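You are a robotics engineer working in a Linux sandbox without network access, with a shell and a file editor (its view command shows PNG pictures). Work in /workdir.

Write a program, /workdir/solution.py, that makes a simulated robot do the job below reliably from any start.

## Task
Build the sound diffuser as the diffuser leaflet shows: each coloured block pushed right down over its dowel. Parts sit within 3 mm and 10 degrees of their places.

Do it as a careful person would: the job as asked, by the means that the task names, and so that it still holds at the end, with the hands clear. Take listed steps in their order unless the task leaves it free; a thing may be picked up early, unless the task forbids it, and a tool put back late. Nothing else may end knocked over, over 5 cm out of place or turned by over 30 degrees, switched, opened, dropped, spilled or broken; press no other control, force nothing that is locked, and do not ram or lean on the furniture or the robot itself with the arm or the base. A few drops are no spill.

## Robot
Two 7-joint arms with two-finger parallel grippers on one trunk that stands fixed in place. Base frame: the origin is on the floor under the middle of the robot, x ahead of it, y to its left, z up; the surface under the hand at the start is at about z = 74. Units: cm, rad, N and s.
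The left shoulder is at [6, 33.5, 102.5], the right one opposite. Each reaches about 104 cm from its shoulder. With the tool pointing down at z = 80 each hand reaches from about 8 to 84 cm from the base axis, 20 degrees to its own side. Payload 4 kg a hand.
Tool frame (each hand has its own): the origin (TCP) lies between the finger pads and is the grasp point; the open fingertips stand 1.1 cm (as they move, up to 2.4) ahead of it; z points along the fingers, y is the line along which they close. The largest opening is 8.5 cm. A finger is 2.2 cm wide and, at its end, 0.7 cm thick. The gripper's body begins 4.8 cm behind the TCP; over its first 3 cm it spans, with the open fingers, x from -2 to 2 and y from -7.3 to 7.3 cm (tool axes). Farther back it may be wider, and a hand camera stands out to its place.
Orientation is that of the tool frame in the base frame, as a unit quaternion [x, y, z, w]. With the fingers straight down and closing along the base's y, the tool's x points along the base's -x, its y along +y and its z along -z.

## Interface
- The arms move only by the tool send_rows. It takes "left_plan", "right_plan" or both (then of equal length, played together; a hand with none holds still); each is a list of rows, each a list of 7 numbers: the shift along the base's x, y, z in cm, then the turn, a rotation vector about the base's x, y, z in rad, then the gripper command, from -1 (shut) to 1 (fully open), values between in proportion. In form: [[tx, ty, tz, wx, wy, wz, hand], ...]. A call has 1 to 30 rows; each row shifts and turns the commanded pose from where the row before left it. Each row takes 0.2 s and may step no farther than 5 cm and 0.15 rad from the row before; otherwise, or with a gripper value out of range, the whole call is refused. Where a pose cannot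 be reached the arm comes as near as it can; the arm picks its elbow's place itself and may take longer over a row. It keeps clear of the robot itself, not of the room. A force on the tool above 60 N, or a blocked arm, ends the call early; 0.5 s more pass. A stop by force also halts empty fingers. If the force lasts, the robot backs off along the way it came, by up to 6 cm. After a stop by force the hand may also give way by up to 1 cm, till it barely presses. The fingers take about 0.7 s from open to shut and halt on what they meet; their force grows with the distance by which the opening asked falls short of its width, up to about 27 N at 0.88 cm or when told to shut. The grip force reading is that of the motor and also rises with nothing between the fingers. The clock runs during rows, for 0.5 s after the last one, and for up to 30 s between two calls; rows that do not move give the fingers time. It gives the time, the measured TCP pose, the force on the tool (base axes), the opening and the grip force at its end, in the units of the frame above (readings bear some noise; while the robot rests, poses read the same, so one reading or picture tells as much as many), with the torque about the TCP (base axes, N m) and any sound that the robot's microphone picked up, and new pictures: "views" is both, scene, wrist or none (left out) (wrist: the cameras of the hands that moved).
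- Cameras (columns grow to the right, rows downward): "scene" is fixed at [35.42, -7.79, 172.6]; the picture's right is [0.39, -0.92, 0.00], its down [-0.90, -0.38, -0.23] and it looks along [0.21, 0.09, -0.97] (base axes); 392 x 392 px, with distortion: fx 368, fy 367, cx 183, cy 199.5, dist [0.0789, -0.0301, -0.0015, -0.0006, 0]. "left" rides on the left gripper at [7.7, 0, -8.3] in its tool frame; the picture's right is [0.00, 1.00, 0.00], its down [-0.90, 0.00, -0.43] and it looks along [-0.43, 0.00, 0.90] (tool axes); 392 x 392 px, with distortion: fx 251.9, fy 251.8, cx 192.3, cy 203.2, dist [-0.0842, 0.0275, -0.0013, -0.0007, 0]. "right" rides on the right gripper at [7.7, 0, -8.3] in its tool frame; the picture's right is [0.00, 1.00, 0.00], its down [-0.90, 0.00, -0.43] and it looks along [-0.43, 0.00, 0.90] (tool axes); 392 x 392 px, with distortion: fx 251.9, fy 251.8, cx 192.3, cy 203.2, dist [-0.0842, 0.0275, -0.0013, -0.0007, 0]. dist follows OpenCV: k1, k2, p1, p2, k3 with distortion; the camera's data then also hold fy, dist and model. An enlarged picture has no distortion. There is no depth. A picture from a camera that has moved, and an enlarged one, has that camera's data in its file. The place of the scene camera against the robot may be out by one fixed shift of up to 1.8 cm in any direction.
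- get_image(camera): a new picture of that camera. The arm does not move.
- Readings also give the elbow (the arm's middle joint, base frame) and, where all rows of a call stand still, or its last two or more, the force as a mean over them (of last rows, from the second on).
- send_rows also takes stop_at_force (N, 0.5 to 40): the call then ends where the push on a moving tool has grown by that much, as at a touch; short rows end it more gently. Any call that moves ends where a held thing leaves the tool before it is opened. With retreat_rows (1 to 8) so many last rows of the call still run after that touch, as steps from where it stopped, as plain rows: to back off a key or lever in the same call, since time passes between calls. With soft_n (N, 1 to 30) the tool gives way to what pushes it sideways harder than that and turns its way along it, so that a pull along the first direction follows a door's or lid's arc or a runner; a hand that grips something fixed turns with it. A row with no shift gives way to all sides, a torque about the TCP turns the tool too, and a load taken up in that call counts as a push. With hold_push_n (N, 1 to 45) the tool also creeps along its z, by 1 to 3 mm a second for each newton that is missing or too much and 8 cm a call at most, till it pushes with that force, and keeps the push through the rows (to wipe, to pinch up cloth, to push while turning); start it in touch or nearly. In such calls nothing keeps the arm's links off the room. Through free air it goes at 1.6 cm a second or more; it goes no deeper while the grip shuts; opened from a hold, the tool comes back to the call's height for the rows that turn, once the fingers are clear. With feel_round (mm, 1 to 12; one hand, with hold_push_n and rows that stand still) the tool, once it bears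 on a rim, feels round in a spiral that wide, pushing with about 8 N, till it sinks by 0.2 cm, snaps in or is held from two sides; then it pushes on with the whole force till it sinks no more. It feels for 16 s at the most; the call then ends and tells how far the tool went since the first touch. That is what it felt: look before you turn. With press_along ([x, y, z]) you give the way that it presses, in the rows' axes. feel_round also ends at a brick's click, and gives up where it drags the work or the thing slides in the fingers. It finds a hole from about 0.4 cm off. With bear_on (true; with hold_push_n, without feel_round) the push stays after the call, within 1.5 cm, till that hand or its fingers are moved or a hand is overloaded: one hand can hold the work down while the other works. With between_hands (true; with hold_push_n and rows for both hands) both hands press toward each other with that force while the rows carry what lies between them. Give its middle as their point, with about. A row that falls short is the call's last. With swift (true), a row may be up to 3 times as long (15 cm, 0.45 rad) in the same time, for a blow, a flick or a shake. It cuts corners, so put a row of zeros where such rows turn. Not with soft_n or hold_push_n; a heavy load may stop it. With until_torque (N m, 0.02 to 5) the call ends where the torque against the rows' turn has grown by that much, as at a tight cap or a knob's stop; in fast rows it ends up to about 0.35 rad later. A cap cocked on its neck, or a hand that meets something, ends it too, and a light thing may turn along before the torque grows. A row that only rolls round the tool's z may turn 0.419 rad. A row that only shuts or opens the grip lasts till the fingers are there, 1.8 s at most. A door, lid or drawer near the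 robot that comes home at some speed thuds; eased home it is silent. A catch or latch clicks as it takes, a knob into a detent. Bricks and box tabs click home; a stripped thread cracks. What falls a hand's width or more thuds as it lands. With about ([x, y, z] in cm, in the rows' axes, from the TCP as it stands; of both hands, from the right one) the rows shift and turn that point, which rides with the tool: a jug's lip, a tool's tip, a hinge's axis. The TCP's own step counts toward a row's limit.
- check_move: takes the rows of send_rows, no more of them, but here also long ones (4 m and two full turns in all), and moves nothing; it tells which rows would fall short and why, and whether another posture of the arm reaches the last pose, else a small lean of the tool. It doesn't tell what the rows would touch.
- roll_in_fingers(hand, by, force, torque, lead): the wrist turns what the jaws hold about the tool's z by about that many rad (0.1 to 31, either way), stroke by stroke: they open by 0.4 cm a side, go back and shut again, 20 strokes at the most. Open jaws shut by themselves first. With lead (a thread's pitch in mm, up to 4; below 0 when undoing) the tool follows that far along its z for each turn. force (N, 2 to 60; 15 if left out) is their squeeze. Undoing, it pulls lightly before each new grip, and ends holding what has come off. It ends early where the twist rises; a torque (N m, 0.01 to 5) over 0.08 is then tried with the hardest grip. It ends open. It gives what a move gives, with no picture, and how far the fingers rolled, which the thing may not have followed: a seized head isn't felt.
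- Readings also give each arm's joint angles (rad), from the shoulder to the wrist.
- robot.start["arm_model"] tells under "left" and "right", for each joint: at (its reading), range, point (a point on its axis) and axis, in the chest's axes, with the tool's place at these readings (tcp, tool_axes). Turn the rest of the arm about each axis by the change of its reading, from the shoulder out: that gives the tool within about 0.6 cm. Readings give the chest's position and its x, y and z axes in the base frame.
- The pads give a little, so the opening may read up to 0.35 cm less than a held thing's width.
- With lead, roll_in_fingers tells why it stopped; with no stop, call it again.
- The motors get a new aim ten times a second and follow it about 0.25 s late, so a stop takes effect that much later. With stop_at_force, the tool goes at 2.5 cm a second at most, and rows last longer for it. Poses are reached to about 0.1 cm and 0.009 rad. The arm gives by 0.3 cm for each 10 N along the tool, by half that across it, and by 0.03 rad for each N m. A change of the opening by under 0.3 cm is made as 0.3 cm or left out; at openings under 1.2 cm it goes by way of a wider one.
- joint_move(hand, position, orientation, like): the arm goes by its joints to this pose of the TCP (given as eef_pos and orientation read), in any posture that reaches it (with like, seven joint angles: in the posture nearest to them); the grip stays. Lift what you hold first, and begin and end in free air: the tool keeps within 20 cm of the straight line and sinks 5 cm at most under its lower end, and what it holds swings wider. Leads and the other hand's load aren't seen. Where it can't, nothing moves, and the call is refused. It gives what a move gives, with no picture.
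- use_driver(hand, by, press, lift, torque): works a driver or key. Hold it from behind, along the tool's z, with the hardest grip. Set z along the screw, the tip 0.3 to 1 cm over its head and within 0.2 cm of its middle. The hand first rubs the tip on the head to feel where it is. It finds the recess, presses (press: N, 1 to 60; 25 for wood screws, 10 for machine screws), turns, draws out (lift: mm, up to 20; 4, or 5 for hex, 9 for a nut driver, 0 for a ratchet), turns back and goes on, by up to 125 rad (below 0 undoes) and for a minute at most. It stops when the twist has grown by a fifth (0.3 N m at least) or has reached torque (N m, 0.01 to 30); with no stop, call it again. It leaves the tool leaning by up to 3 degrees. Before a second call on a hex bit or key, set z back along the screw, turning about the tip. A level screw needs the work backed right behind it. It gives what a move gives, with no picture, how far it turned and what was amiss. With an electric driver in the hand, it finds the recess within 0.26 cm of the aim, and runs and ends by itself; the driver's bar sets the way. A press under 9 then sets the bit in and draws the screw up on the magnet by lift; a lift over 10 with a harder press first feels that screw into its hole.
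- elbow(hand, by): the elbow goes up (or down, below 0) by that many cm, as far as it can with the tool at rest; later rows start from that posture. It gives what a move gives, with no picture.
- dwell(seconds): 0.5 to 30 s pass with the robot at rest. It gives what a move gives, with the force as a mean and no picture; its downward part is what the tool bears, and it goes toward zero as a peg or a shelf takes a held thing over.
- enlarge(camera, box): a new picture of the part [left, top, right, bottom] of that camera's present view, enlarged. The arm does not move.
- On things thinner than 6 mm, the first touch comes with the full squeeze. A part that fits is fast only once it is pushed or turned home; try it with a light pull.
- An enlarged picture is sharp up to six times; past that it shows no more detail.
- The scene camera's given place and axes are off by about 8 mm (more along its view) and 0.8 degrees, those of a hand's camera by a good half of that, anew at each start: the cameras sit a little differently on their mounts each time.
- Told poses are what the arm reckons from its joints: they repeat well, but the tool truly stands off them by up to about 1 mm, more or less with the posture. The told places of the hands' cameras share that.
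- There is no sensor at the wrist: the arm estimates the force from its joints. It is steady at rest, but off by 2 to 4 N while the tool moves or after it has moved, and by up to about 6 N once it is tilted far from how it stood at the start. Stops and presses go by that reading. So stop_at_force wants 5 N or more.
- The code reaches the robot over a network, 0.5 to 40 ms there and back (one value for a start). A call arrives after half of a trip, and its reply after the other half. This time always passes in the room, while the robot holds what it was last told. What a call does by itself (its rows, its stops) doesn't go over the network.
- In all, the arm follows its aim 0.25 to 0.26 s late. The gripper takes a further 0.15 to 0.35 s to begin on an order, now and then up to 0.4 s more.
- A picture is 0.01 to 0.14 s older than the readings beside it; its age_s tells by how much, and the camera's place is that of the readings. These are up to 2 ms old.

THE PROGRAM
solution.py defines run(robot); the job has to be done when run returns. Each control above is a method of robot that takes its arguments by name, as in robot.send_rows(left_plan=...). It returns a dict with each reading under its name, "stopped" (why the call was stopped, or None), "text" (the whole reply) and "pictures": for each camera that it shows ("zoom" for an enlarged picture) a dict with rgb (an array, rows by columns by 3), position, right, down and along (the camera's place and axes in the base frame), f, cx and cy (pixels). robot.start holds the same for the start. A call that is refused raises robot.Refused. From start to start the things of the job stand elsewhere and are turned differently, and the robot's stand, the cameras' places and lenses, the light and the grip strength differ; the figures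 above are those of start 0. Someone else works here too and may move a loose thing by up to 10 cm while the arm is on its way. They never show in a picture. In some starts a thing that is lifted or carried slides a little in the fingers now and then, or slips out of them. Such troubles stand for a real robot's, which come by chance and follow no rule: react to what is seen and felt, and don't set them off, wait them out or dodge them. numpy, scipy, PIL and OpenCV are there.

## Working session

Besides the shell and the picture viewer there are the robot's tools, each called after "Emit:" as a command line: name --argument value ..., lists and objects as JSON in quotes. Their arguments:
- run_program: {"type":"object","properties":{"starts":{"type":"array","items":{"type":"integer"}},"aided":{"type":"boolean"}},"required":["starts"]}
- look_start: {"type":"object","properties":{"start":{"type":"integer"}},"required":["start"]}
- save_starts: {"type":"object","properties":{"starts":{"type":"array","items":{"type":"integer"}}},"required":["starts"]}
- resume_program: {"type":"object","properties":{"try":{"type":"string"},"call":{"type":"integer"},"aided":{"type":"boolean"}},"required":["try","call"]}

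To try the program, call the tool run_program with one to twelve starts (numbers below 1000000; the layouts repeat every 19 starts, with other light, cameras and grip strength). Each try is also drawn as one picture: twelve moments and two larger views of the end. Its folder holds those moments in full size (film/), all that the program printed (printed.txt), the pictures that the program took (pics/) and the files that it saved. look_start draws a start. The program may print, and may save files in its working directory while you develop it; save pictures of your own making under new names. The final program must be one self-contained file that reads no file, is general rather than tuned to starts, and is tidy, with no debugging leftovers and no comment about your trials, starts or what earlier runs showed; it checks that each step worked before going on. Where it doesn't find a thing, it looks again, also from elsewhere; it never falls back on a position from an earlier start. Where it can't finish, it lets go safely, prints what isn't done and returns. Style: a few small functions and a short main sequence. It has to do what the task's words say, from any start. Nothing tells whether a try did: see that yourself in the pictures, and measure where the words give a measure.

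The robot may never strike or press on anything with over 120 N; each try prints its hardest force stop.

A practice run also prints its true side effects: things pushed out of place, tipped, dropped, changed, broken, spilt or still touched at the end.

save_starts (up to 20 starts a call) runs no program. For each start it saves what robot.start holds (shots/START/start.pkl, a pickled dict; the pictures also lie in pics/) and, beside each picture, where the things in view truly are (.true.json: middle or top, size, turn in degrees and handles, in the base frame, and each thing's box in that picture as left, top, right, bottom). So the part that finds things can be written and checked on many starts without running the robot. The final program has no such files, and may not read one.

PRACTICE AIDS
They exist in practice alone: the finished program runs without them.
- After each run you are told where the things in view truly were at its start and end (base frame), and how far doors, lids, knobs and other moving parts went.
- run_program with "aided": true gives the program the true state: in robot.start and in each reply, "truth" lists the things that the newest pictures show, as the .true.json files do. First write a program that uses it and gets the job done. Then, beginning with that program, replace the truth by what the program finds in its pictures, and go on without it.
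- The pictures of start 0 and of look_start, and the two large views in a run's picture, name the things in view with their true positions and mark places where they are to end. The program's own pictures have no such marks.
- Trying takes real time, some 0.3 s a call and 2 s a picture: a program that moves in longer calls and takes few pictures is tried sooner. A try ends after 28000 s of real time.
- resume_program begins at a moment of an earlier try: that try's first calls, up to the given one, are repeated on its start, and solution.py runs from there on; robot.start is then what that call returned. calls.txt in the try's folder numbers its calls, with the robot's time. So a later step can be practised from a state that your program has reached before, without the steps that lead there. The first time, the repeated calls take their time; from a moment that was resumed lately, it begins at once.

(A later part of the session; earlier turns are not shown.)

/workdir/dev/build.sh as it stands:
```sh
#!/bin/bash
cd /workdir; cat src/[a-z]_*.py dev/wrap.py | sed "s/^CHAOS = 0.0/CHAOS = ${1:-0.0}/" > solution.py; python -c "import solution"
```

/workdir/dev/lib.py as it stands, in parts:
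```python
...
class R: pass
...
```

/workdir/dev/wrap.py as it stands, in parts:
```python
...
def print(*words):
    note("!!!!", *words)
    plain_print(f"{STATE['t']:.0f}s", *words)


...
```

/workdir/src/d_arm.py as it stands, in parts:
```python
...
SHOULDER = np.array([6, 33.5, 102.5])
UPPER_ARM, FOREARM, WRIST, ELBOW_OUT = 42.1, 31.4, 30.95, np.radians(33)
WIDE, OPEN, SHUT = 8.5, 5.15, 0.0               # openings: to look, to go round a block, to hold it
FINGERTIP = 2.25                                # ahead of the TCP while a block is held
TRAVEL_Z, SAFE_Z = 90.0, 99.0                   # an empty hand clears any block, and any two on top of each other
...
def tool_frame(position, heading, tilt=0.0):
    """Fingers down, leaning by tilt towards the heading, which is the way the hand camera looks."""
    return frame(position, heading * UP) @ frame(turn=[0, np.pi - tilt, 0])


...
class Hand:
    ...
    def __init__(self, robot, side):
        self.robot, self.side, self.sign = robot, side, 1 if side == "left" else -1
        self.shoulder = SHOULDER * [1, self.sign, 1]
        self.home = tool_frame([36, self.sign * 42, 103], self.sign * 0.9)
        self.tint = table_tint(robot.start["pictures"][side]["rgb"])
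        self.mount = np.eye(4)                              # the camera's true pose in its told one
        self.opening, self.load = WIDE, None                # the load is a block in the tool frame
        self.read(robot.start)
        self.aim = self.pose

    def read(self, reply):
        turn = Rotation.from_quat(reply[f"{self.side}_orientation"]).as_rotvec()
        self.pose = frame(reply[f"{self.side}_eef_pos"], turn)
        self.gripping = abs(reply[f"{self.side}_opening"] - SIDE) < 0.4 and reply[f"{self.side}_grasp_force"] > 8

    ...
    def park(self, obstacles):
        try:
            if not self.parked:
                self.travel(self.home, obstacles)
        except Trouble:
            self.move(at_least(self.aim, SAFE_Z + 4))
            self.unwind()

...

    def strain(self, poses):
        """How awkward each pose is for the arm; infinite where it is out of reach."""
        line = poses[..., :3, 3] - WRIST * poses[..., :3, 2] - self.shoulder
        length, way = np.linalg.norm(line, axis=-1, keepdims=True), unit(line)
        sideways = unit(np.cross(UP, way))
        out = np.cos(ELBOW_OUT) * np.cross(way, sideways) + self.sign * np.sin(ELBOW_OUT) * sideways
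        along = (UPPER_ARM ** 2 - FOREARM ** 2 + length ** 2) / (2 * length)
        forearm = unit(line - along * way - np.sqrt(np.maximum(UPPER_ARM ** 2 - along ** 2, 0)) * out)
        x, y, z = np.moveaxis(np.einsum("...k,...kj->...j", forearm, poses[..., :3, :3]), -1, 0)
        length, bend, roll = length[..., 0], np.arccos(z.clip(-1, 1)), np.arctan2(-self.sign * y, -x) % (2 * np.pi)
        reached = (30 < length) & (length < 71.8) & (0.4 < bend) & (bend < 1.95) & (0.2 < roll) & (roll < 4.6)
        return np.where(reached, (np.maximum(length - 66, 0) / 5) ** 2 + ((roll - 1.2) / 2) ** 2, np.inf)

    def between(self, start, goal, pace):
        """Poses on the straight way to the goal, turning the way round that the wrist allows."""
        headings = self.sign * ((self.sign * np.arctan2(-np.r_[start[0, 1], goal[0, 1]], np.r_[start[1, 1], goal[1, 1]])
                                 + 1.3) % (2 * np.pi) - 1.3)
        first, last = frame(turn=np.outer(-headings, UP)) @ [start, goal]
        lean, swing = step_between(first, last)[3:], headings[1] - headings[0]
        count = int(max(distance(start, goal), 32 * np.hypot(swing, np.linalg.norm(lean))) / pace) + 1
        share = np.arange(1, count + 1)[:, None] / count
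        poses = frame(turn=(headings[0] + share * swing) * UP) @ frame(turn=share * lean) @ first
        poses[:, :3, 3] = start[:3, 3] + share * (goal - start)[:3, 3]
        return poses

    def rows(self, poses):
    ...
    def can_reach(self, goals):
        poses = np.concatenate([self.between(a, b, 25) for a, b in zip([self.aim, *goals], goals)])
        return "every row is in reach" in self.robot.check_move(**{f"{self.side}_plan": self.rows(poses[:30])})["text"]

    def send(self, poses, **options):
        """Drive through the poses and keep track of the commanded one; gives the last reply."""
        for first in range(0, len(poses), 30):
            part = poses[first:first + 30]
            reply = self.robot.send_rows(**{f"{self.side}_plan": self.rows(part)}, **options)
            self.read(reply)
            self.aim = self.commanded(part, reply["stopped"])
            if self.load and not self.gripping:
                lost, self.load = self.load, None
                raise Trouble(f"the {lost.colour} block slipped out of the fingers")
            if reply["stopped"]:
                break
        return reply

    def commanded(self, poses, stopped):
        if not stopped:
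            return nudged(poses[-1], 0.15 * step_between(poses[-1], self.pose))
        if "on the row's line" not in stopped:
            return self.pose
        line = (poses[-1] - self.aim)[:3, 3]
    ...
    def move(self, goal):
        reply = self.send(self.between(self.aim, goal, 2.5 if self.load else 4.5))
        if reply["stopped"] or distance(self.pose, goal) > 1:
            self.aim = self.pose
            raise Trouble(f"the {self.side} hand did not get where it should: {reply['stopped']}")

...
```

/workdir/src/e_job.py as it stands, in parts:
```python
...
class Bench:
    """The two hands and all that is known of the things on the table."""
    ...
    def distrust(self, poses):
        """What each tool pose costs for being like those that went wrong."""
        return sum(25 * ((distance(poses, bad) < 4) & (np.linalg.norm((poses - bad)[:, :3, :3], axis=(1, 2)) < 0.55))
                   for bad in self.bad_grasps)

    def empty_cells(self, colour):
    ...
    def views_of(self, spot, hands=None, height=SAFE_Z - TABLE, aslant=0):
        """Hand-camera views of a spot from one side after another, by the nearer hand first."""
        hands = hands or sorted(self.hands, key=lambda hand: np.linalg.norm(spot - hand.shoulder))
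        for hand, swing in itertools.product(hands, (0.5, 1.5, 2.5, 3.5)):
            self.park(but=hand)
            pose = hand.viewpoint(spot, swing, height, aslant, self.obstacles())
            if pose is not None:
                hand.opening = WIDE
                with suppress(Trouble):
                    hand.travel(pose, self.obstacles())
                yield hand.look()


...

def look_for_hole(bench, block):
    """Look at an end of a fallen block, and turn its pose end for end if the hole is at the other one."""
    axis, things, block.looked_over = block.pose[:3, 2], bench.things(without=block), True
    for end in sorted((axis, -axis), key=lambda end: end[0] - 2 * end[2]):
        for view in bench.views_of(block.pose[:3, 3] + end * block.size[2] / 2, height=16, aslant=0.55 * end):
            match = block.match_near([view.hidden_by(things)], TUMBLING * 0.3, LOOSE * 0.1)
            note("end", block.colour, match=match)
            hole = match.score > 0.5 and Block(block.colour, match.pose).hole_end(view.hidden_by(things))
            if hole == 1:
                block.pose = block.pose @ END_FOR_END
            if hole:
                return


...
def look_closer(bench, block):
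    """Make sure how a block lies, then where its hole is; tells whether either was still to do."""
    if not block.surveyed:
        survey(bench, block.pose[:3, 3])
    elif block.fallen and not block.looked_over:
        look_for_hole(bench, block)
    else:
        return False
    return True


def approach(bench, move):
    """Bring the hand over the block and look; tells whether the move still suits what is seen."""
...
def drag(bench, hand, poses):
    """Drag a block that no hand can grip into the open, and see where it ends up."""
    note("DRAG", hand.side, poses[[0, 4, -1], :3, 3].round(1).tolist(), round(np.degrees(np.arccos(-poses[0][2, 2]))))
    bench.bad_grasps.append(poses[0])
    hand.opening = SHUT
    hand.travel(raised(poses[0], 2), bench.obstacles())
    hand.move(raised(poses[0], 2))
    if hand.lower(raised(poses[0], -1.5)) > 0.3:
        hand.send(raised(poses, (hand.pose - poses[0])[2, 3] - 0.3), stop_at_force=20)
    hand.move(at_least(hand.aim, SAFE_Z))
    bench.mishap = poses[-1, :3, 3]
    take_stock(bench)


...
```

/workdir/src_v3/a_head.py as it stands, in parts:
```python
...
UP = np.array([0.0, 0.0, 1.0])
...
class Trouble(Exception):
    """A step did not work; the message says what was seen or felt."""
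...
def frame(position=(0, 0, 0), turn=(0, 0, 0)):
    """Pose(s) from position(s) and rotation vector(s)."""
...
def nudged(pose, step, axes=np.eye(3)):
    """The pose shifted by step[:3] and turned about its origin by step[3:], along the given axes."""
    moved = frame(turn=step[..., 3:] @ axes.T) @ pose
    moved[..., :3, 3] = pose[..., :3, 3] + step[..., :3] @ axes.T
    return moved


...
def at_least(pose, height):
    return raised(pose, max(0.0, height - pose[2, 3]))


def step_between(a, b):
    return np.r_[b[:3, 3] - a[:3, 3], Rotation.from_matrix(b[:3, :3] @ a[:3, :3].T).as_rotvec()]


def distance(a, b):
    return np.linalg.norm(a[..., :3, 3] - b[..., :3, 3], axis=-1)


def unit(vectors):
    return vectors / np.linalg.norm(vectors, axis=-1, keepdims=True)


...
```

```bash
cd /workdir && grep -v "recheck\|cell\|board\|lowered\|calibrate" runs/018_start23/notes.txt | awk '$2>700' | grep -v "found.*lean 0 " | cut -c1-200; echo; grep -v "recheck\|cell\|board\|lowered\|calibrate" runs/018_start41/notes.txt | awk '$2>560 && $2<830' | grep -v "found.*lean 0 " | cut -c1-200
cat > dev/calls.py <<'E'
import pickle,numpy as np,sys,glob
from scipy.spatial.transform import Rotation
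r,s=sys.argv[1].split(':'); L=pickle.load(open(glob.glob('runs/%03d_start%s/log.pkl'%(int(r),s))[0],'rb'))
for i in range(int(sys.argv[2]),int(sys.argv[3])+1):
    n,a,r=L[i]; k=[k for k in a if k.endswith('_plan')]
    if n=='check_move': print(i,n,r['text'][:140]); continue
    s=k[0][:-5] if k else a.get('hand')
    if not s: print(i,n); continue
    p=a.get(s+'_plan'); R=Rotation.from_quat(r[s+'_orientation']).as_matrix()
    print(i,s[0],n[:4],p and (len(p),np.sum(p,0)[:6].round(1).tolist(),round(p[0][6],1)), np.round(r[s+'_eef_pos'],1), 'z',R[:,2].round(2),'x',R[:,0].round(1),np.round(r[s+'_joint angles'],1), (r.get('stopped') or '')[:50])
E
```

```text
 443  702.3 hole white 1 0.031 0.76
 448  710.8    STOP stopped in row 4 (left hand): the held thing left the tool; the commanded pose is now the measured one
 448  710.8 !!!! the white block slipped out of the fingers
 462  732.4 found white lean 90 s0.80 v1.00 at [68.71 15.55 76.  ] 75.9 | w [0.31 0.35 0.  ] tilt90
 462  732.4 found white lean 90 s0.50 v0.61 at [85.8 49.8 76. ] 141.5 | w [17.4 34.6  0. ] tilt90
 462  732.4 found white lean 90 s0.49 v0.68 at [85.78 48.57 76.  ] 137.7 | w [17.38 33.37 -0.  ] tilt90
 462  732.4 found white lean 90 s0.49 v0.68 at [85.78 48.57 76.  ] 144.2 | w [17.38 33.37 -0.  ] tilt90
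 477  753.8 end white s0.91 v1.00 at [68.36 15.09 76.01] 24.9 | w [-0.04 -0.11  0.01] tilt90
 477  753.8 hole white 1 0.038 0.72
 477  753.8 MOVE left white (1, 0) 11.4 55
 486  768.5    SOUND heard: thud
 486  768.5    STOP stopped in row 15 (left hand): the held thing left the tool; the commanded pose is now the measured one
 486  768.5 !!!! the white block slipped out of the fingers
 500  792.4 found white lean 90 s0.79 v1.00 at [59.35 14.24 76.  ] 62.5 | w [0.35 0.44 0.  ] tilt90
 500  792.4 found white lean 90 s0.49 v0.59 at [85.8  50.04 76.  ] 171.8 | w [26.8  36.24  0.  ] tilt90
 500  792.4 found white lean 90 s0.49 v0.61 at [85.8  49.91 76.  ] -155.0 | w [26.8  36.11  0.  ] tilt90
 515  813.4 end white s0.82 v1.00 at [59.03 13.75 76.  ] 28.3 | w [ 0.03 -0.05 -0.  ] tilt90
 515  813.4 hole white 1 0.044 0.73
 515  813.4 MOVE right white (1, 0) 11.9 45
 525  834.7 !!!! the right hand did not get where it should: None
 529  843.2    SOUND heard: thud
 541  866.3 found white lean 90 s0.84 v1.00 at [50.29 17.75 76.  ] 64.7 | w [0.29 0.55 0.  ] tilt90
 541  866.3 found white lean 90 s0.50 v0.68 at [85.78 48.58 76.  ] 150.4 | r [11.98 45.08 -1.7 ] tilt0
 541  866.3 found white lean 90 s0.50 v0.68 at [85.78 48.58 76.  ] 137.7 | r [11.98 45.08 -1.7 ] tilt0
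 565  895.0 found white lean 90 s0.77 v1.00 at [49.97 17.12 75.99] 90.9 | w [-0.03 -0.08 -0.01] tilt90
 566  895.0    CHECK left hand would fall short: row 3, 4, 5 (row 3: joint 4 at its end (1 is at the shoulder); short by 1.1 cm and 0.07 rad; no clear posture reaches the last pose from here)
 567  895.0    CHECK left hand would fall short: row 1, 2 (row 1: joint 4 at its end (1 is at the shoulder); short by 4.2 cm and 0.105 rad; no clear posture reaches the last pose from here)
 571  916.1 end white s0.85 v1.00 at [49.98 17.19 75.97] 30.8 | w [-0.02 -0.01 -0.03] tilt90
 571  916.1 hole white -1 0.936 0.55
 571  916.1 MOVE right white None 16.0 65
 573  918.0 !!!! the right hand did not get where it should: None
 587  940.0 found white lean 90 s0.85 v1.00 at [50.29 17.75 76.  ] 65.5 | w [0.29 0.55 0.  ] tilt90
 587  940.0 found white lean 90 s0.51 v0.68 at [85.78 48.56 76.  ] 138.1 | r [11.98 45.06 -1.7 ] tilt0
 587  940.0 found white lean 90 s0.50 v0.61 at [85.8  49.67 76.  ] 165.5 | r [12.   46.17 -1.7 ] tilt0
 600  953.7    CHECK left hand would fall short: row 3, 4, 5 (row 3: joint 4 at its end (1 is at the shoulder); short by 2.2 cm and 0.192 rad; no clear posture reaches the last pose from here)
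 601  953.7    CHECK left hand would fall short: row 1, 2 (row 1: joint 4 at its end (1 is at the shoulder); short by 5.3 cm and 0.175 rad; no clear posture reaches the last pose from here)
 605  963.7 end white s0.87 v1.00 at [49.97 17.21 75.96] 28.4 | w [-0.03  0.01 -0.04] tilt90
 605  963.7 hole white 1 0.887 0.55
 605  963.7 MOVE right white None 41.0 65
 607  965.6 !!!! the right hand did not get where it should: None
 621  990.3 found white lean 90 s0.84 v1.00 at [50.29 17.75 76.  ] 66.6 | w [0.29 0.55 0.  ] tilt90
 621  990.3 found white lean 90 s0.50 v0.68 at [85.78 48.57 76.  ] 146.3 | r [11.98 45.07 -1.7 ] tilt0
 621  990.3 found white lean 90 s0.50 v0.68 at [85.77 48.59 76.  ] 134.6 | r [11.97 45.09 -1.7 ] tilt0
 621  990.3 found white lean 90 s0.48 v0.61 at [85.8  49.88 76.  ] 178.7 | r [12.   46.38 -1.7 ] tilt0
 634 1004.3    CHECK left hand would fall short: row 3, 4, 5 (row 3: joint 4 at its end (1 is at the shoulder); short by 2.2 cm and 0.209 rad; no clear posture reaches the last pose from here)
 635 1004.3    CHECK left hand would fall short: row 1, 2 (row 1: joint 4 at its end (1 is at the shoulder); short by 5.3 cm and 0.175 rad; no clear posture reaches the last pose from here)
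 639 1014.1 end white s0.85 v1.00 at [49.98 17.18 75.97] 24.4 | w [-0.02 -0.02 -0.03] tilt90
 639 1014.1 hole white 1 0.903 0.55
 639 1014.1 MOVE right white None 66.0 65
 641 1015.4 !!!! the right hand did not get where it should: None
 655 1037.6 found white lean 90 s0.84 v1.00 at [50.29 17.75 76.  ] 64.3 | w [0.29 0.55 0.  ] tilt90
 655 1037.6 found white lean 90 s0.50 v0.68 at [85.78 48.57 76.  ] 146.7 | r [11.98 45.07 -1.7 ] tilt0
 655 1037.6 found white lean 90 s0.50 v0.68 at [85.78 48.57 76.  ] 147.6 | r [11.98 45.07 -1.7 ] tilt0
 655 1037.6 found white lean 90 s0.49 v0.64 at [85.79 49.18 76.  ] 156.9 | r [11.99 45.68 -1.7 ] tilt0
 668 1051.8    CHECK left hand would fall short: row 3, 4, 5 (row 3: joint 4 at its end (1 is at the shoulder); short by 2.2 cm and 0.192 rad; no clear posture reaches the last pose from here)
 669 1051.8    CHECK left hand would fall short: row 1, 2 (row 1: joint 4 at its end (1 is at the shoulder); short by 5.3 cm and 0.175 rad; no clear posture reaches the last pose from here)
 673 1061.7 end white s0.81 v1.00 at [49.97 17.21 75.95] 26.1 | w [-0.03  0.01 -0.05] tilt90
 673 1061.7 hole white -1 0.991 0.55
 673 1061.7 MOVE right white None 91.0 65
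 675 1063.4 !!!! the right hand did not get where it should: None
 689 1092.1 found white lean 90 s0.84 v1.00 at [50.29 17.74 76.  ] 64.0 | w [0.29 0.54 0.  ] tilt90
 689 1092.1 found white lean 90 s0.50 v0.68 at [85.78 48.56 76.  ] 152.9 | r [11.98 45.06 -1.7 ] tilt0
 689 1092.1 found white lean 90 s0.49 v0.59 at [85.8 50.  76. ] -62.2 | r [12.  46.5 -1.7] tilt0
 702 1104.9    CHECK left hand would fall short: row 3, 4, 5 (row 3: joint 4 at its end (1 is at the shoulder); short by 2.2 cm and 0.192 rad; no clear posture reaches the last pose from here; it does
 703 1104.9    CHECK left hand would fall short: row 1, 2 (row 1: joint 4 at its end (1 is at the shoulder); short by 5.1 cm and 0.157 rad; no clear posture reaches the last pose from here)
 707 1114.7 end white s0.81 v1.00 at [49.98 17.21 75.97] 21.6 | w [-0.02  0.01 -0.03] tilt90
 707 1114.7 hole white -1 0.967 0.55
 707 1114.7 MOVE right white None 116.0 65
 709 1116.5 !!!! the right hand did not get where it should: None

 333  565.4    STOP CHAOS: the held thing left the tool
 333  565.4 !!!! the teal block slipped out of the fingers
 347  585.1 found teal lean 90 s0.88 v1.00 at [ 72.42 -29.33  76.  ] -12.4 | t [ 0.22 -0.23 -0.  ] tilt90
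 359  600.5 MOVE right teal (1, 3) 3.1 20
 362  611.3 hole teal 1 0.04 0.81
 369  622.6 load [ 0.065 -0.104  0.036  0.     0.002 -0.001] s0.93 v0.91 at [ 70.93 -17.51  84.96] 0.6 | t [ 0.13 -0.11  0.06] tilt0
 375  633.1 MOVE left teal (2, 0) 3.6 10
 379  639.8 hole teal 1 0.024 0.86
 386  651.1 load [-0.053  0.011  0.006 -0.001 -0.013  0.001] s0.90 v0.91 at [66.6  -4.82 87.39] 0.6 | t [-0.   -0.02  0.09] tilt0
 392  663.0 MOVE left teal (3, 2) 3.0 20
 395  665.6 hole teal 1 0.069 0.79
 402  677.1 load [ 0.029 -0.024 -0.067  0.002 -0.005 -0.   ] s0.85 v0.89 at [ 62.26 -13.17  87.38] 0.5 | t [-0.04  0.03 -0.02] tilt0
 412  698.3 end teal s0.93 v1.00 at [ 72.36 -29.33  76.02] -10.3 | t [ 0.16 -0.23  0.02] tilt90
 412  698.3 hole teal 1 0.986 0.55
 412  698.3 MOVE right teal (0, 1) 13.0 45
 413  698.3    CHECK right hand would fall short: row 1, 2, 3 (row 1: joint 4 at its end (1 is at the shoulder); short by 0.5 cm and 0.052 rad; another posture of the arm reaches the last pose)
 414  701.2 MOVE right teal (0, 1) 13.5 45
 423  718.4 !!!! the right hand did not get where it should: None
 440  756.8 found teal lean 90 s0.90 v0.84 at [ 71.24 -25.3   76.  ] -1.7 | t [ 0.24 -0.2  -0.  ] tilt90
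 453  770.8    CHECK right hand would fall short: row 2, 3, 4 (row 2: joint 6 at its end (1 is at the shoulder); short by 0.6 cm and 0.105 rad; another posture of the arm reaches the last pose)
 456  789.5 end teal s0.95 v0.76 at [ 71.2  -25.31  76.04] 5.2 | t [ 0.2  -0.21  0.04] tilt90
 459  792.7 end teal s0.95 v0.59 at [ 71.18 -25.3   76.03] 13.2 | t [ 0.18 -0.2   0.03] tilt90
 462  795.9 end teal s0.96 v0.32 at [ 71.14 -25.3   76.01] -94.2 | t [ 0.14 -0.2   0.01] tilt90
 465  799.6 end teal s0.84 v0.55 at [ 71.15 -25.31  76.01] 149.0 | t [ 0.15 -0.21  0.01] tilt90
 469  808.7 end teal s0.95 v0.79 at [ 71.01 -25.28  75.9 ] -20.2 | t [ 0.01 -0.18 -0.1 ] tilt90
 472  812.3 end teal s0.96 v0.88 at [ 71.02 -25.24  75.92] -38.5 | t [ 0.02 -0.14 -0.08] tilt90
 475  815.5 end teal s0.94 v0.91 at [ 71.   -25.2   75.94] -5.3 | t [ 0.   -0.1  -0.06] tilt90
 478  818.8 end teal s0.80 v0.62 at [ 70.99 -25.21  75.95] 35.2 | t [-0.01 -0.11 -0.05] tilt90
 482  826.1 end teal s0.87 v1.00 at [ 71.14 -25.24  76.  ] 14.3 | t [ 0.14 -0.14 -0.  ] tilt90
 485  829.4 end teal s0.87 v1.00 at [ 71.11 -25.27  76.  ] -72.6 | t [ 0.11 -0.17 -0.  ] tilt90
```

```bash
cd /workdir && python dev/calls.py 18:23 515 531; echo; python dev/calls.py 18:23 568 575; echo; python dev/calls.py 18:41 414 428
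```

```text
515 l send (1, [0.0, 0.0, 0.0, 0.0, 0.0, 0.0], 1.0) [44.3 12.9 92. ] z [ 0.52  0.03 -0.85] x [-0.8 -0.1 -0.5] [ 0.2  0.3 -0.7  2.2  1.2  0.7  1.2] 
516 l send (8, [-8.3, 29.2, 11.0, -0.2, 0.5, 0.8], 1.0) [ 36.   42.1 103. ] z [ 0.01 -0.   -1.  ] x [-0.6 -0.8 -0. ] [-0.8  0.1 -0.5  1.9  0.   1.2  2.5] 
517 check_move every row is in reach
518 r send (14, [17.6, 55.4, -13.0, -0.3, -0.7, 1.0], 0.2) [53.7 13.4 90.1] z [ 0.7   0.05 -0.71] x [-0.7 -0.  -0.7] [ 0.7  0.8 -0.6  1.6  1.5  1.   1.2] 
519 r send (1, [0.0, 0.0, 0.0, 0.0, 0.0, 0.0], 0.2) [53.6 13.4 89.9] z [ 0.7   0.05 -0.71] x [-0.7 -0.  -0.7] [ 0.7  0.8 -0.6  1.6  1.5  1.   1.2] 
520 r send (1, [0.0, 0.3, 0.0, -0.0, -0.0, -0.0], 0.2) [53.7 13.7 89.9] z [ 0.71  0.04 -0.71] x [-0.7 -0.  -0.7] [ 0.7  0.9 -0.6  1.5  1.5  1.   1.2] 
521 r send (3, [-0.0, -0.0, -9.6, 0.0, 0.0, -0.0], 0.2) [53.6 13.7 80.3] z [ 0.71  0.04 -0.71] x [-0.7 -0.  -0.7] [ 0.8  1.  -0.5  1.6  1.7  1.   0.9] 
522 r send (10, [0.0, -0.0, -3.0, -0.0, 0.0, 0.0], 0.2) [53.6 13.7 77.2] z [ 0.71  0.04 -0.71] x [-0.7 -0.  -0.7] [ 0.8  1.1 -0.5  1.6  1.7  1.   0.9] 
523 r send (5, [0.0, 0.0, 0.0, 0.0, 0.0, 0.0], -1.0) [53.6 13.7 77.3] z [ 0.71  0.04 -0.71] x [-0.7 -0.  -0.7] [ 0.8  1.1 -0.5  1.6  1.7  1.   0.9] 
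524 r send (8, [0.0, 0.0, 19.2, 0.0, -0.0, -0.0], -1.0) [53.7 13.7 96.4] z [ 0.7   0.04 -0.71] x [-0.7 -0.  -0.7] [ 0.7  0.8 -0.6  1.5  1.4  1.1  1.3] 
525 r send (30, [16.0, -11.0, 0.0, 1.0, 1.0, -1.7], -1.0) [62.3  7.4 96.4] z [-0.04  0.07 -1.  ] x [-0.6  0.8  0.1] [ 0.6  1.2 -0.8  0.   0.7  1.9  1.6] 
526 r send (3, [0.0, 0.0, 0.0, 0.0, 0.0, 0.0], -1.0) [62.2  7.5 96.5] z [-0.04  0.07 -1.  ] x [-0.6  0.8  0.1] [ 0.6  1.2 -0.8  0.   0.7  1.9  1.6] 
527 r send (2, [0.0, 0.0, 2.6, 0.0, -0.0, -0.0], -1.0) [62.   7.4 97.6] z [-0.03  0.07 -1.  ] x [-0.6  0.8  0.1] [ 0.6  1.2 -0.8  0.   0.7  1.9  1.6] 
528 r send (30, [0.0, 0.0, -8.9, -0.0, -0.0, 0.0], -1.0) [62.1  7.4 92.7] z [-0.04  0.07 -1.  ] x [-0.6  0.8  0.1] [ 0.5  1.2 -0.8  0.4  0.7  1.7  1.5] stopped in row 19 (right hand): the force on the t
529 r send (5, [0.0, 0.0, 0.0, 0.0, 0.0, 0.0], 0.2) [62.1  7.4 92.7] z [-0.03  0.07 -1.  ] x [-0.6  0.8  0.1] [ 0.5  1.2 -0.8  0.4  0.7  1.7  1.5] 
530 r send (2, [0.0, 0.0, 6.3, 0.0, 0.0, -0.0], 0.2) [61.9  7.2 98.9] z [-0.03  0.08 -1.  ] x [-0.6  0.8  0.1] [ 0.6  1.2 -0.8  0.   0.7  1.9  1.6] 
531 r send (13, [-26.0, -49.3, 4.0, -0.1, -0.0, -0.0], 0.2) [ 36.1 -42.  103. ] z [-0.01  0.   -1.  ] x [-0.6  0.8  0. ] [-1.4  0.5 -1.7  1.8  0.5  1.4  1.9] 

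568 l send (17, [-14.3, 24.3, 4.0, -0.0, 0.0, -2.3], 1.0) [ 35.9  42.  103.1] z [ 0. -0. -1.] x [-0.6 -0.8 -0. ] [-0.6  0.  -0.3  1.9  0.   1.2  2.5] 
569 check_move every row is in reach
570 r send (16, [1.2, 66.7, -11.0, -0.5, -0.2, 1.3], 1.0) [37.2 24.8 92. ] z [ 0.48 -0.22 -0.85] x [-0.8 -0.5 -0.3] [ 1.1  1.1 -0.7  0.7  1.1  1.7  2. ] 
571 r send (1, [0.0, 0.0, 0.0, 0.0, 0.0, 0.0], 1.0) [37.3 24.7 92. ] z [ 0.48 -0.22 -0.85] x [-0.8 -0.5 -0.3] [ 1.1  1.1 -0.7  0.7  1.1  1.7  2. ] 
572 check_move every row is in reach
573 r send (11, [16.4, -11.0, -2.0, 0.5, 0.7, -1.3], 0.2) [39.7 23.1 91.7] z [ 0.32 -0.27 -0.91] x [-0.9 -0.3 -0.2] [ 1.1  1.2 -0.7  0.5  1.   1.8  2. ] 
574 r send (3, [0.0, 0.0, 0.0, 0.0, 0.0, 0.0], 0.2) [39.7 23.1 91.7] z [ 0.32 -0.27 -0.91] x [-0.9 -0.3 -0.2] [ 1.1  1.2 -0.7  0.5  1.   1.8  2. ] 
575 r send (5, [0.0, 0.0, 0.0, 0.0, 0.0, 0.0], 0.2) [39.7 23.1 91.7] z [ 0.32 -0.27 -0.91] x [-0.9 -0.3 -0.2] [ 1.1  1.2 -0.7  0.5  1.   1.8  2. ] 

414 r send (10, [-32.8, -26.0, 11.0, 0.6, 0.0, -0.5], 1.0) [ 36. -42. 103.] z [ 0.01  0.   -1.  ] x [-0.6  0.8 -0. ] [-0.8  0.1 -0.5  1.9  0.   1.2  2.5] 
415 check_move every row is in reach
416 r send (9, [36.4, 8.5, -13.0, 0.7, 0.3, -0.6], 0.2) [ 72.4 -33.3  89.9] z [-0.03  0.71 -0.7 ] x [-0.   0.7  0.7] [-0.4  1.3 -0.5  0.5 -0.3  1.7  1.8] 
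417 r send (1, [0.0, 0.0, 0.0, 0.0, 0.0, 0.0], 0.2) [ 72.4 -33.4  90. ] z [-0.03  0.71 -0.7 ] x [-0.   0.7  0.7] [-0.4  1.3 -0.5  0.5 -0.3  1.7  1.8] 
418 r send (1, [-0.0, -0.0, 0.0, -0.0, -0.0, 0.0], 0.2) [ 72.4 -33.4  90. ] z [-0.03  0.71 -0.7 ] x [-0.   0.7  0.7] [-0.4  1.3 -0.5  0.5 -0.3  1.7  1.8] 
419 r send (3, [-0.0, -0.0, -9.6, -0.0, -0.0, -0.0], 0.2) [ 72.4 -33.4  80.4] z [-0.03  0.71 -0.7 ] x [-0.   0.7  0.7] [-0.4  1.4 -0.5  0.5 -0.3  1.5  1.9] 
420 r send (11, [-0.0, -0.0, -3.0, -0.0, -0.0, -0.0], 0.2) [ 72.4 -33.4  77.4] z [-0.03  0.71 -0.7 ] x [-0.   0.7  0.7] [-0.4  1.4 -0.5  0.5 -0.3  1.5  2. ] 
421 r send (5, [0.0, 0.0, 0.0, 0.0, 0.0, 0.0], -1.0) [ 72.4 -33.4  77.4] z [-0.03  0.71 -0.7 ] x [-0.   0.7  0.7] [-0.4  1.4 -0.5  0.5 -0.3  1.5  2. ] 
422 r send (7, [0.0, 0.0, 15.6, 0.0, 0.0, -0.0], -1.0) [ 72.4 -33.4  93. ] z [-0.03  0.7  -0.71] x [-0.   0.7  0.7] [-0.4  1.2 -0.5  0.4 -0.3  1.7  1.8] 
423 r send (29, [1.0, 24.6, 0.0, -1.0, -1.0, 1.5], -1.0) [ 72.3 -29.2  93. ] z [-0.14  0.47 -0.87] x [-0.3  0.8  0.5] [-0.2  1.3 -1.3  0.   0.7  2.   1.8] 
424 r send (3, [0.0, 0.0, 0.0, 0.0, 0.0, 0.0], -1.0) [ 72.3 -29.2  93. ] z [-0.14  0.47 -0.87] x [-0.3  0.8  0.5] [-0.2  1.3 -1.3  0.   0.7  2.   1.8] 
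425 r send (3, [0.0, 0.0, 6.0, 0.0, -0.0, 0.0], -1.0) [ 72.2 -29.1  94.1] z [-0.13  0.47 -0.87] x [-0.3  0.8  0.5] [-0.1  1.3 -1.3  0.   0.7  2.   1.8] 
426 r send (30, [0.0, 0.0, -8.9, 0.0, 0.0, -0.0], -1.0) [ 72.2 -29.1  85.1] z [-0.13  0.47 -0.87] x [-0.3  0.8  0.5] [-0.3  1.4 -1.3  0.4  0.7  1.7  1.7] 
427 r send (30, [-0.0, 0.0, -8.9, 0.0, -0.0, 0.0], -1.0) [ 72.2 -29.2  79.2] z [-0.13  0.47 -0.87] x [-0.3  0.8  0.5] [-0.3  1.5 -1.2  0.5  0.7  1.6  1.8] stopped in row 23 (right hand): the force on the t
428 r send (5, [0.0, 0.0, 0.0, 0.0, 0.0, 0.0], 0.2) [ 72.2 -29.1  79.3] z [-0.13  0.47 -0.87] x [-0.3  0.8  0.5] [-0.3  1.5 -1.2  0.5  0.7  1.6  1.8] 
```

```bash
cd /workdir && python -c "
import pickle
L=pickle.load(open('runs/018_start23/log.pkl','rb'))
for i in (525,573,607): print(i,L[i][2]['text'][-700:],'\n',[k for k in L[i][2]],'\n')
print(L[0][2]['arm_model']['right'])
"
```

```text
525  -0.534, 1.862, 0.03, 1.223, 2.508]
left_elbow: [7.09, 35.01, 144.51]
right_eef_pos: [62.26, 7.43, 96.41]
right_orientation: [0.434, 0.9, 0.021, -0.033]
right_force: [2.0, 1.3, -0.5]
right_ft_torque: [-0.08, 0.24, -0.07]
right_opening: 4.0
right_grasp_force: 23.8
right_joint angles: [0.579, 1.227, -0.787, 0.038, 0.695, 1.883, 1.609]
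right_elbow: [39.41, -12.01, 117.1]
right hand out of reach, approached as far as the arm can: row 17 (row 17: joint 4 at its end (1 is at the shoulder); short by 0.5 cm and 0.035 rad)
right joints allow a turn about the tool's z of: [4.538, -1.396]
chest position: [0.01, -0.01, 102.49]
chest axes: [[1.0, -0.0001, 0.0], [0.0001, 1.0, 0.0001], [0.0, -0.0001, 1.0]] 
 ['stopped', 'text', 'time_s', 'left_eef_pos', 'left_orientation', 'left_force', 'left_ft_torque', 'left_opening', 'left_grasp_force', 'left_joint angles', 'left_elbow', 'right_eef_pos', 'right_orientation', 'right_force', 'right_ft_torque', 'right_opening', 'right_grasp_force', 'right_joint angles', 'right_elbow', 'right hand out of reach, approached as far as the arm can', "right joints allow a turn about the tool's z of", 'chest position', 'chest axes', 'truth', 'pictures'] 

573 int angles: [-0.572, 0.047, -0.286, 1.866, 0.012, 1.229, 2.522]
left_elbow: [7.22, 34.41, 144.5]
right_eef_pos: [39.69, 23.12, 91.67]
right_orientation: [-0.125, 0.969, -0.158, 0.144]
right_force: [0.4, 2.7, 0.3]
right_ft_torque: [-0.43, -0.15, -0.1]
right_opening: 5.13
right_grasp_force: 0.0
right_joint angles: [1.073, 1.164, -0.7, 0.518, 1.011, 1.782, 2.039]
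right_elbow: [25.01, 0.49, 119.5]
right hand out of reach, approached as far as the arm can: row 2 (row 2: the arm would meet the other arm; short by 0.7 cm and 0.052 rad)
right joints allow a turn about the tool's z of: [0.873, -1.047]
chest position: [0.01, -0.0, 102.49]
chest axes: [[1.0, 0.0, 0.0], [0.0, 1.0, 0.0], [0.0, 0.0, 1.0]] 
 ['stopped', 'text', 'time_s', 'left_eef_pos', 'left_orientation', 'left_force', 'left_ft_torque', 'left_opening', 'left_grasp_force', 'left_joint angles', 'left_elbow', 'right_eef_pos', 'right_orientation', 'right_force', 'right_ft_torque', 'right_opening', 'right_grasp_force', 'right_joint angles', 'right_elbow', 'right hand out of reach, approached as far as the arm can', "right joints allow a turn about the tool's z of", 'chest position', 'chest axes', 'truth', 'pictures'] 

607 t_joint angles: [-0.51, 0.047, -0.227, 1.864, 0.012, 1.232, 2.52]
left_elbow: [7.39, 34.4, 144.5]
right_eef_pos: [39.63, 23.15, 91.7]
right_orientation: [-0.128, 0.967, -0.162, 0.146]
right_force: [3.0, 0.8, 0.9]
right_ft_torque: [-0.07, 0.28, -0.28]
right_opening: 5.13
right_grasp_force: 0.0
right_joint angles: [1.079, 1.166, -0.7, 0.515, 1.019, 1.785, 2.044]
right_elbow: [24.79, 0.6, 119.41]
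right hand out of reach, approached as far as the arm can: row 2 (row 2: the arm would meet the other arm; short by 0.8 cm and 0.052 rad)
right joints allow a turn about the tool's z of: [1.396, -1.047]
chest position: [0.01, -0.0, 102.49]
chest axes: [[1.0, 0.0, 0.0], [0.0, 1.0, 0.0], [0.0, 0.0, 1.0]] 
 ['stopped', 'text', 'time_s', 'left_eef_pos', 'left_orientation', 'left_force', 'left_ft_torque', 'left_opening', 'left_grasp_force', 'left_joint angles', 'left_elbow', 'right_eef_pos', 'right_orientation', 'right_force', 'right_ft_torque', 'right_opening', 'right_grasp_force', 'right_joint angles', 'right_elbow', 'right hand out of reach, approached as far as the arm can', "right joints allow a turn about the tool's z of", 'chest position', 'chest axes', 'truth', 'pictures'] 

{'at': [-0.39881, 0.56182, -1.01892, 1.53781, 0.48573, 1.31737, 2.46702], 'range': [[-3.05433, 3.05433], [-2.19911, 2.19911], [-3.05433, 3.05433], [0.03491, 2.53073], [-3.05433, 3.05433], [-2.04204, 2.04204], [-3.05433, 3.05433]], 'point': [[6.0, -33.0, -12.84], [5.79, -33.5, 0.0], [15.87, -38.43, 17.81], [25.9, -42.3, 35.9], [41.35, -29.2, 30.95], [49.34, -22.77, 28.29], [49.31, -22.74, 11.55]], 'axis': [[0.0, 0.0, 1.0], [0.3883, 0.9215, 0.0], [-0.4909, 0.2068, -0.8463], [-0.4605, 0.763, 0.4536], [-0.7553, -0.6053, 0.2512], [-0.6249, 0.7807, 0.002], [0.0016, -0.0012, 1.0]], 'slides': [False, False, False, False, False, False, False], 'tcp': [49.28, -22.72, -2.66], 'tool_axes': [[-1.0, -0.0004, 0.0016], [-0.0004, 1.0, 0.0012], [-0.0016, 0.0012, -1.0]]}
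```

```bash
cd /workdir && python - <<'E'
p='src/d_arm.py'; s=open(p).read()
def rep(a,b):
    global s
    assert s.count(a)==1,(s.count(a),a)
    s=s.replace(a,b)
rep('''UPPER_ARM, FOREARM, WRIST, ELBOW_OUT = 42.1, 31.4, 30.95, np.radians(33)
''','''UPPER_ARM, FOREARM, WRIST, ELBOW_OUT = 42.1, 31.4, 30.95, np.radians(33)
REACH = 71.8                                    # from the shoulder to the wrist, with the elbow still bent
''')
rep('''            self.move(at_least(self.aim, SAFE_Z + 4))
''','''            self.rise(SAFE_Z + 4)
''')
rep('''    def strain(self, poses):
        """How awkward each pose is for the arm; infinite where it is out of reach."""
        line = poses[..., :3, 3] - WRIST * poses[..., :3, 2] - self.shoulder
        length, way = np.linalg.norm(line, axis=-1, keepdims=True), unit(line)
''','''    def to_wrist(self, poses):
        """The line from the shoulder to the wrist, and its length."""
        line = poses[..., :3, 3] - WRIST * poses[..., :3, 2] - self.shoulder
        return line, np.linalg.norm(line, axis=-1, keepdims=True)

    def strain(self, poses):
        """How awkward each pose is for the arm; infinite where it is out of reach."""
        line, length = self.to_wrist(poses)
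        way = line / length
''')
rep("(length < 71.8)","(length < REACH)")
rep('''        """Poses on the straight way to the goal, turning the way round that the wrist allows."""
''','''        """Poses on the way to the goal: as straight as the arm's length allows, and turning the way round that the wrist can."""
''')
rep('''        count = int(max(distance(start, goal), 32 * np.hypot(swing, np.linalg.norm(lean))) / pace) + 1
        share = np.arange(1, count + 1)[:, None] / count
        poses = frame(turn=(headings[0] + share * swing) * UP) @ frame(turn=share * lean) @ first
        poses[:, :3, 3] = start[:3, 3] + share * (goal - start)[:3, 3]
        return poses
''','''        for count in itertools.count(int(max(distance(start, goal), 32 * np.hypot(swing, np.linalg.norm(lean))) / pace) + 1):
            share = np.linspace([0], [1], count + 1)
            poses = frame(turn=(headings[0] + share * swing) * UP) @ frame(turn=share * lean) @ first
            poses[:, :3, 3] = start[:3, 3] + share * (goal - start)[:3, 3]
            line, length = self.to_wrist(poses)
            poses[:, :3, 3] -= unit(line * [1, 1, 0]) * (length - max(REACH, *length[[0, -1], 0])).clip(0)
            if distance(poses[1:], poses[:-1]).max() <= pace:
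                return poses[1:]
''')
rep("self.between(a, b, 25)","self.between(a, b, 15)")
rep('''            self.aim = self.commanded(part, reply["stopped"])
''','''            halted = reply["stopped"] or distance(self.pose, part[-1]) > 1
            self.aim = self.halted_aim(part, reply) if halted else nudged(part[-1], 0.15 * step_between(part[-1], self.pose))
''')
rep('''            if reply["stopped"]:
                break
        return reply

    def commanded(self, poses, stopped):
        if not stopped:
            return nudged(poses[-1], 0.15 * step_between(poses[-1], self.pose))
        if "on the row's line" not in stopped:
''','''            if halted:
                break
        return reply

    def halted_aim(self, poses, reply):
        if "on the row's line" not in str(reply["stopped"]):
''')
rep('''            self.aim = self.pose
            raise Trouble(f"the {self.side} hand did not get where it should: {reply['stopped']}")
''','''            raise Trouble(f"the {self.side} hand did not get where it should: {reply['stopped'] or 'out of reach'}")

    def rise(self, height):
        """Go up towards that height, as far as the arm gets."""
        self.send(self.between(self.aim, at_least(self.aim, height), 2.5))
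''')
open(p,'w').write(s)

p='src/e_job.py'; s=open(p).read()
rep('''        return sum(25 * ((distance(poses, bad) < 4) & (np.linalg.norm((poses - bad)[:, :3, :3], axis=(1, 2)) < 0.55))
                   for bad in self.bad_grasps)
''','''        return 25 * sum((distance(poses, bad) < 4) & (np.linalg.norm((poses - bad)[:, :3, :3], axis=(1, 2)) < 0.55)
                        for bad in self.bad_grasps) ** 2
''')
rep('''    else:
        return False
    return True
''','''    else:
        return False
    bench.park()
    return True
''')
rep('''        look_for_hole(bench, block)
        return False
''','''        look_for_hole(bench, block)
        bench.park()
        return False
''')
rep('''    hand.move(at_least(hand.aim, SAFE_Z))
    bench.mishap = poses''','''    hand.rise(SAFE_Z)
    bench.mishap = poses''')
rep('''            hand.move(at_least(hand.aim, SAFE_Z))
            if not track''','''            hand.rise(SAFE_Z)
            if not track''')
rep('''    with suppress(Trouble):
        hand.move(at_least(hand.aim, SAFE_Z))
''','''    hand.rise(SAFE_Z)
''')
open(p,'w').write(s)
E
cat > dev/t15.py <<'E'
exec(open('/workdir/dev/lib.py').read())
r=R(); r.start=pickle.load(open('/workdir/shots/0/start.pkl','rb')); b=Bench(r); rng=np.random.default_rng(0)
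worst=[]
for i in range(3000):
    h=b.hands[i%2]
    P=[tool_frame([rng.uniform(35,85),rng.uniform(-35,35),rng.uniform(78,100)],rng.uniform(-3.2,3.2),rng.uniform(-1,1)) for _ in range(2)]
    if not all(np.isfinite(h.strain(p)) for p in P): continue
    w=h.between(*P,4.5); st=np.array([step_between(a,c) for a,c in zip([P[0],*w],w)])
    worst.append([np.linalg.norm(st[:,:3],axis=1).max(),np.linalg.norm(st[:,3:],axis=1).max(),h.to_wrist(w)[1].max(),np.abs(w[-1]-P[1]).max(),np.isinf(h.strain(w)).any()])
print(len(worst),np.max(worst,0),np.mean(worst,0))
print(h.between(P[0],P[0],2.5).shape)
E
python dev/t15.py
```

```text
316 [ 4.497  0.141 72.116  0.     1.   ] [ 2.437  0.125 63.36   0.     0.168]
(1, 4, 4)
```

```bash
cd /workdir && python - <<'E'
p='src/e_job.py'; s=open(p).read()
a='''    with suppress(Trouble):
        bench.park()
    empty'''
assert a in s
s=s.replace(a,'''    bench.park()
    empty''')
open(p,'w').write(s)
E
dev/build.sh 0.06
```

```text
(no output)
```

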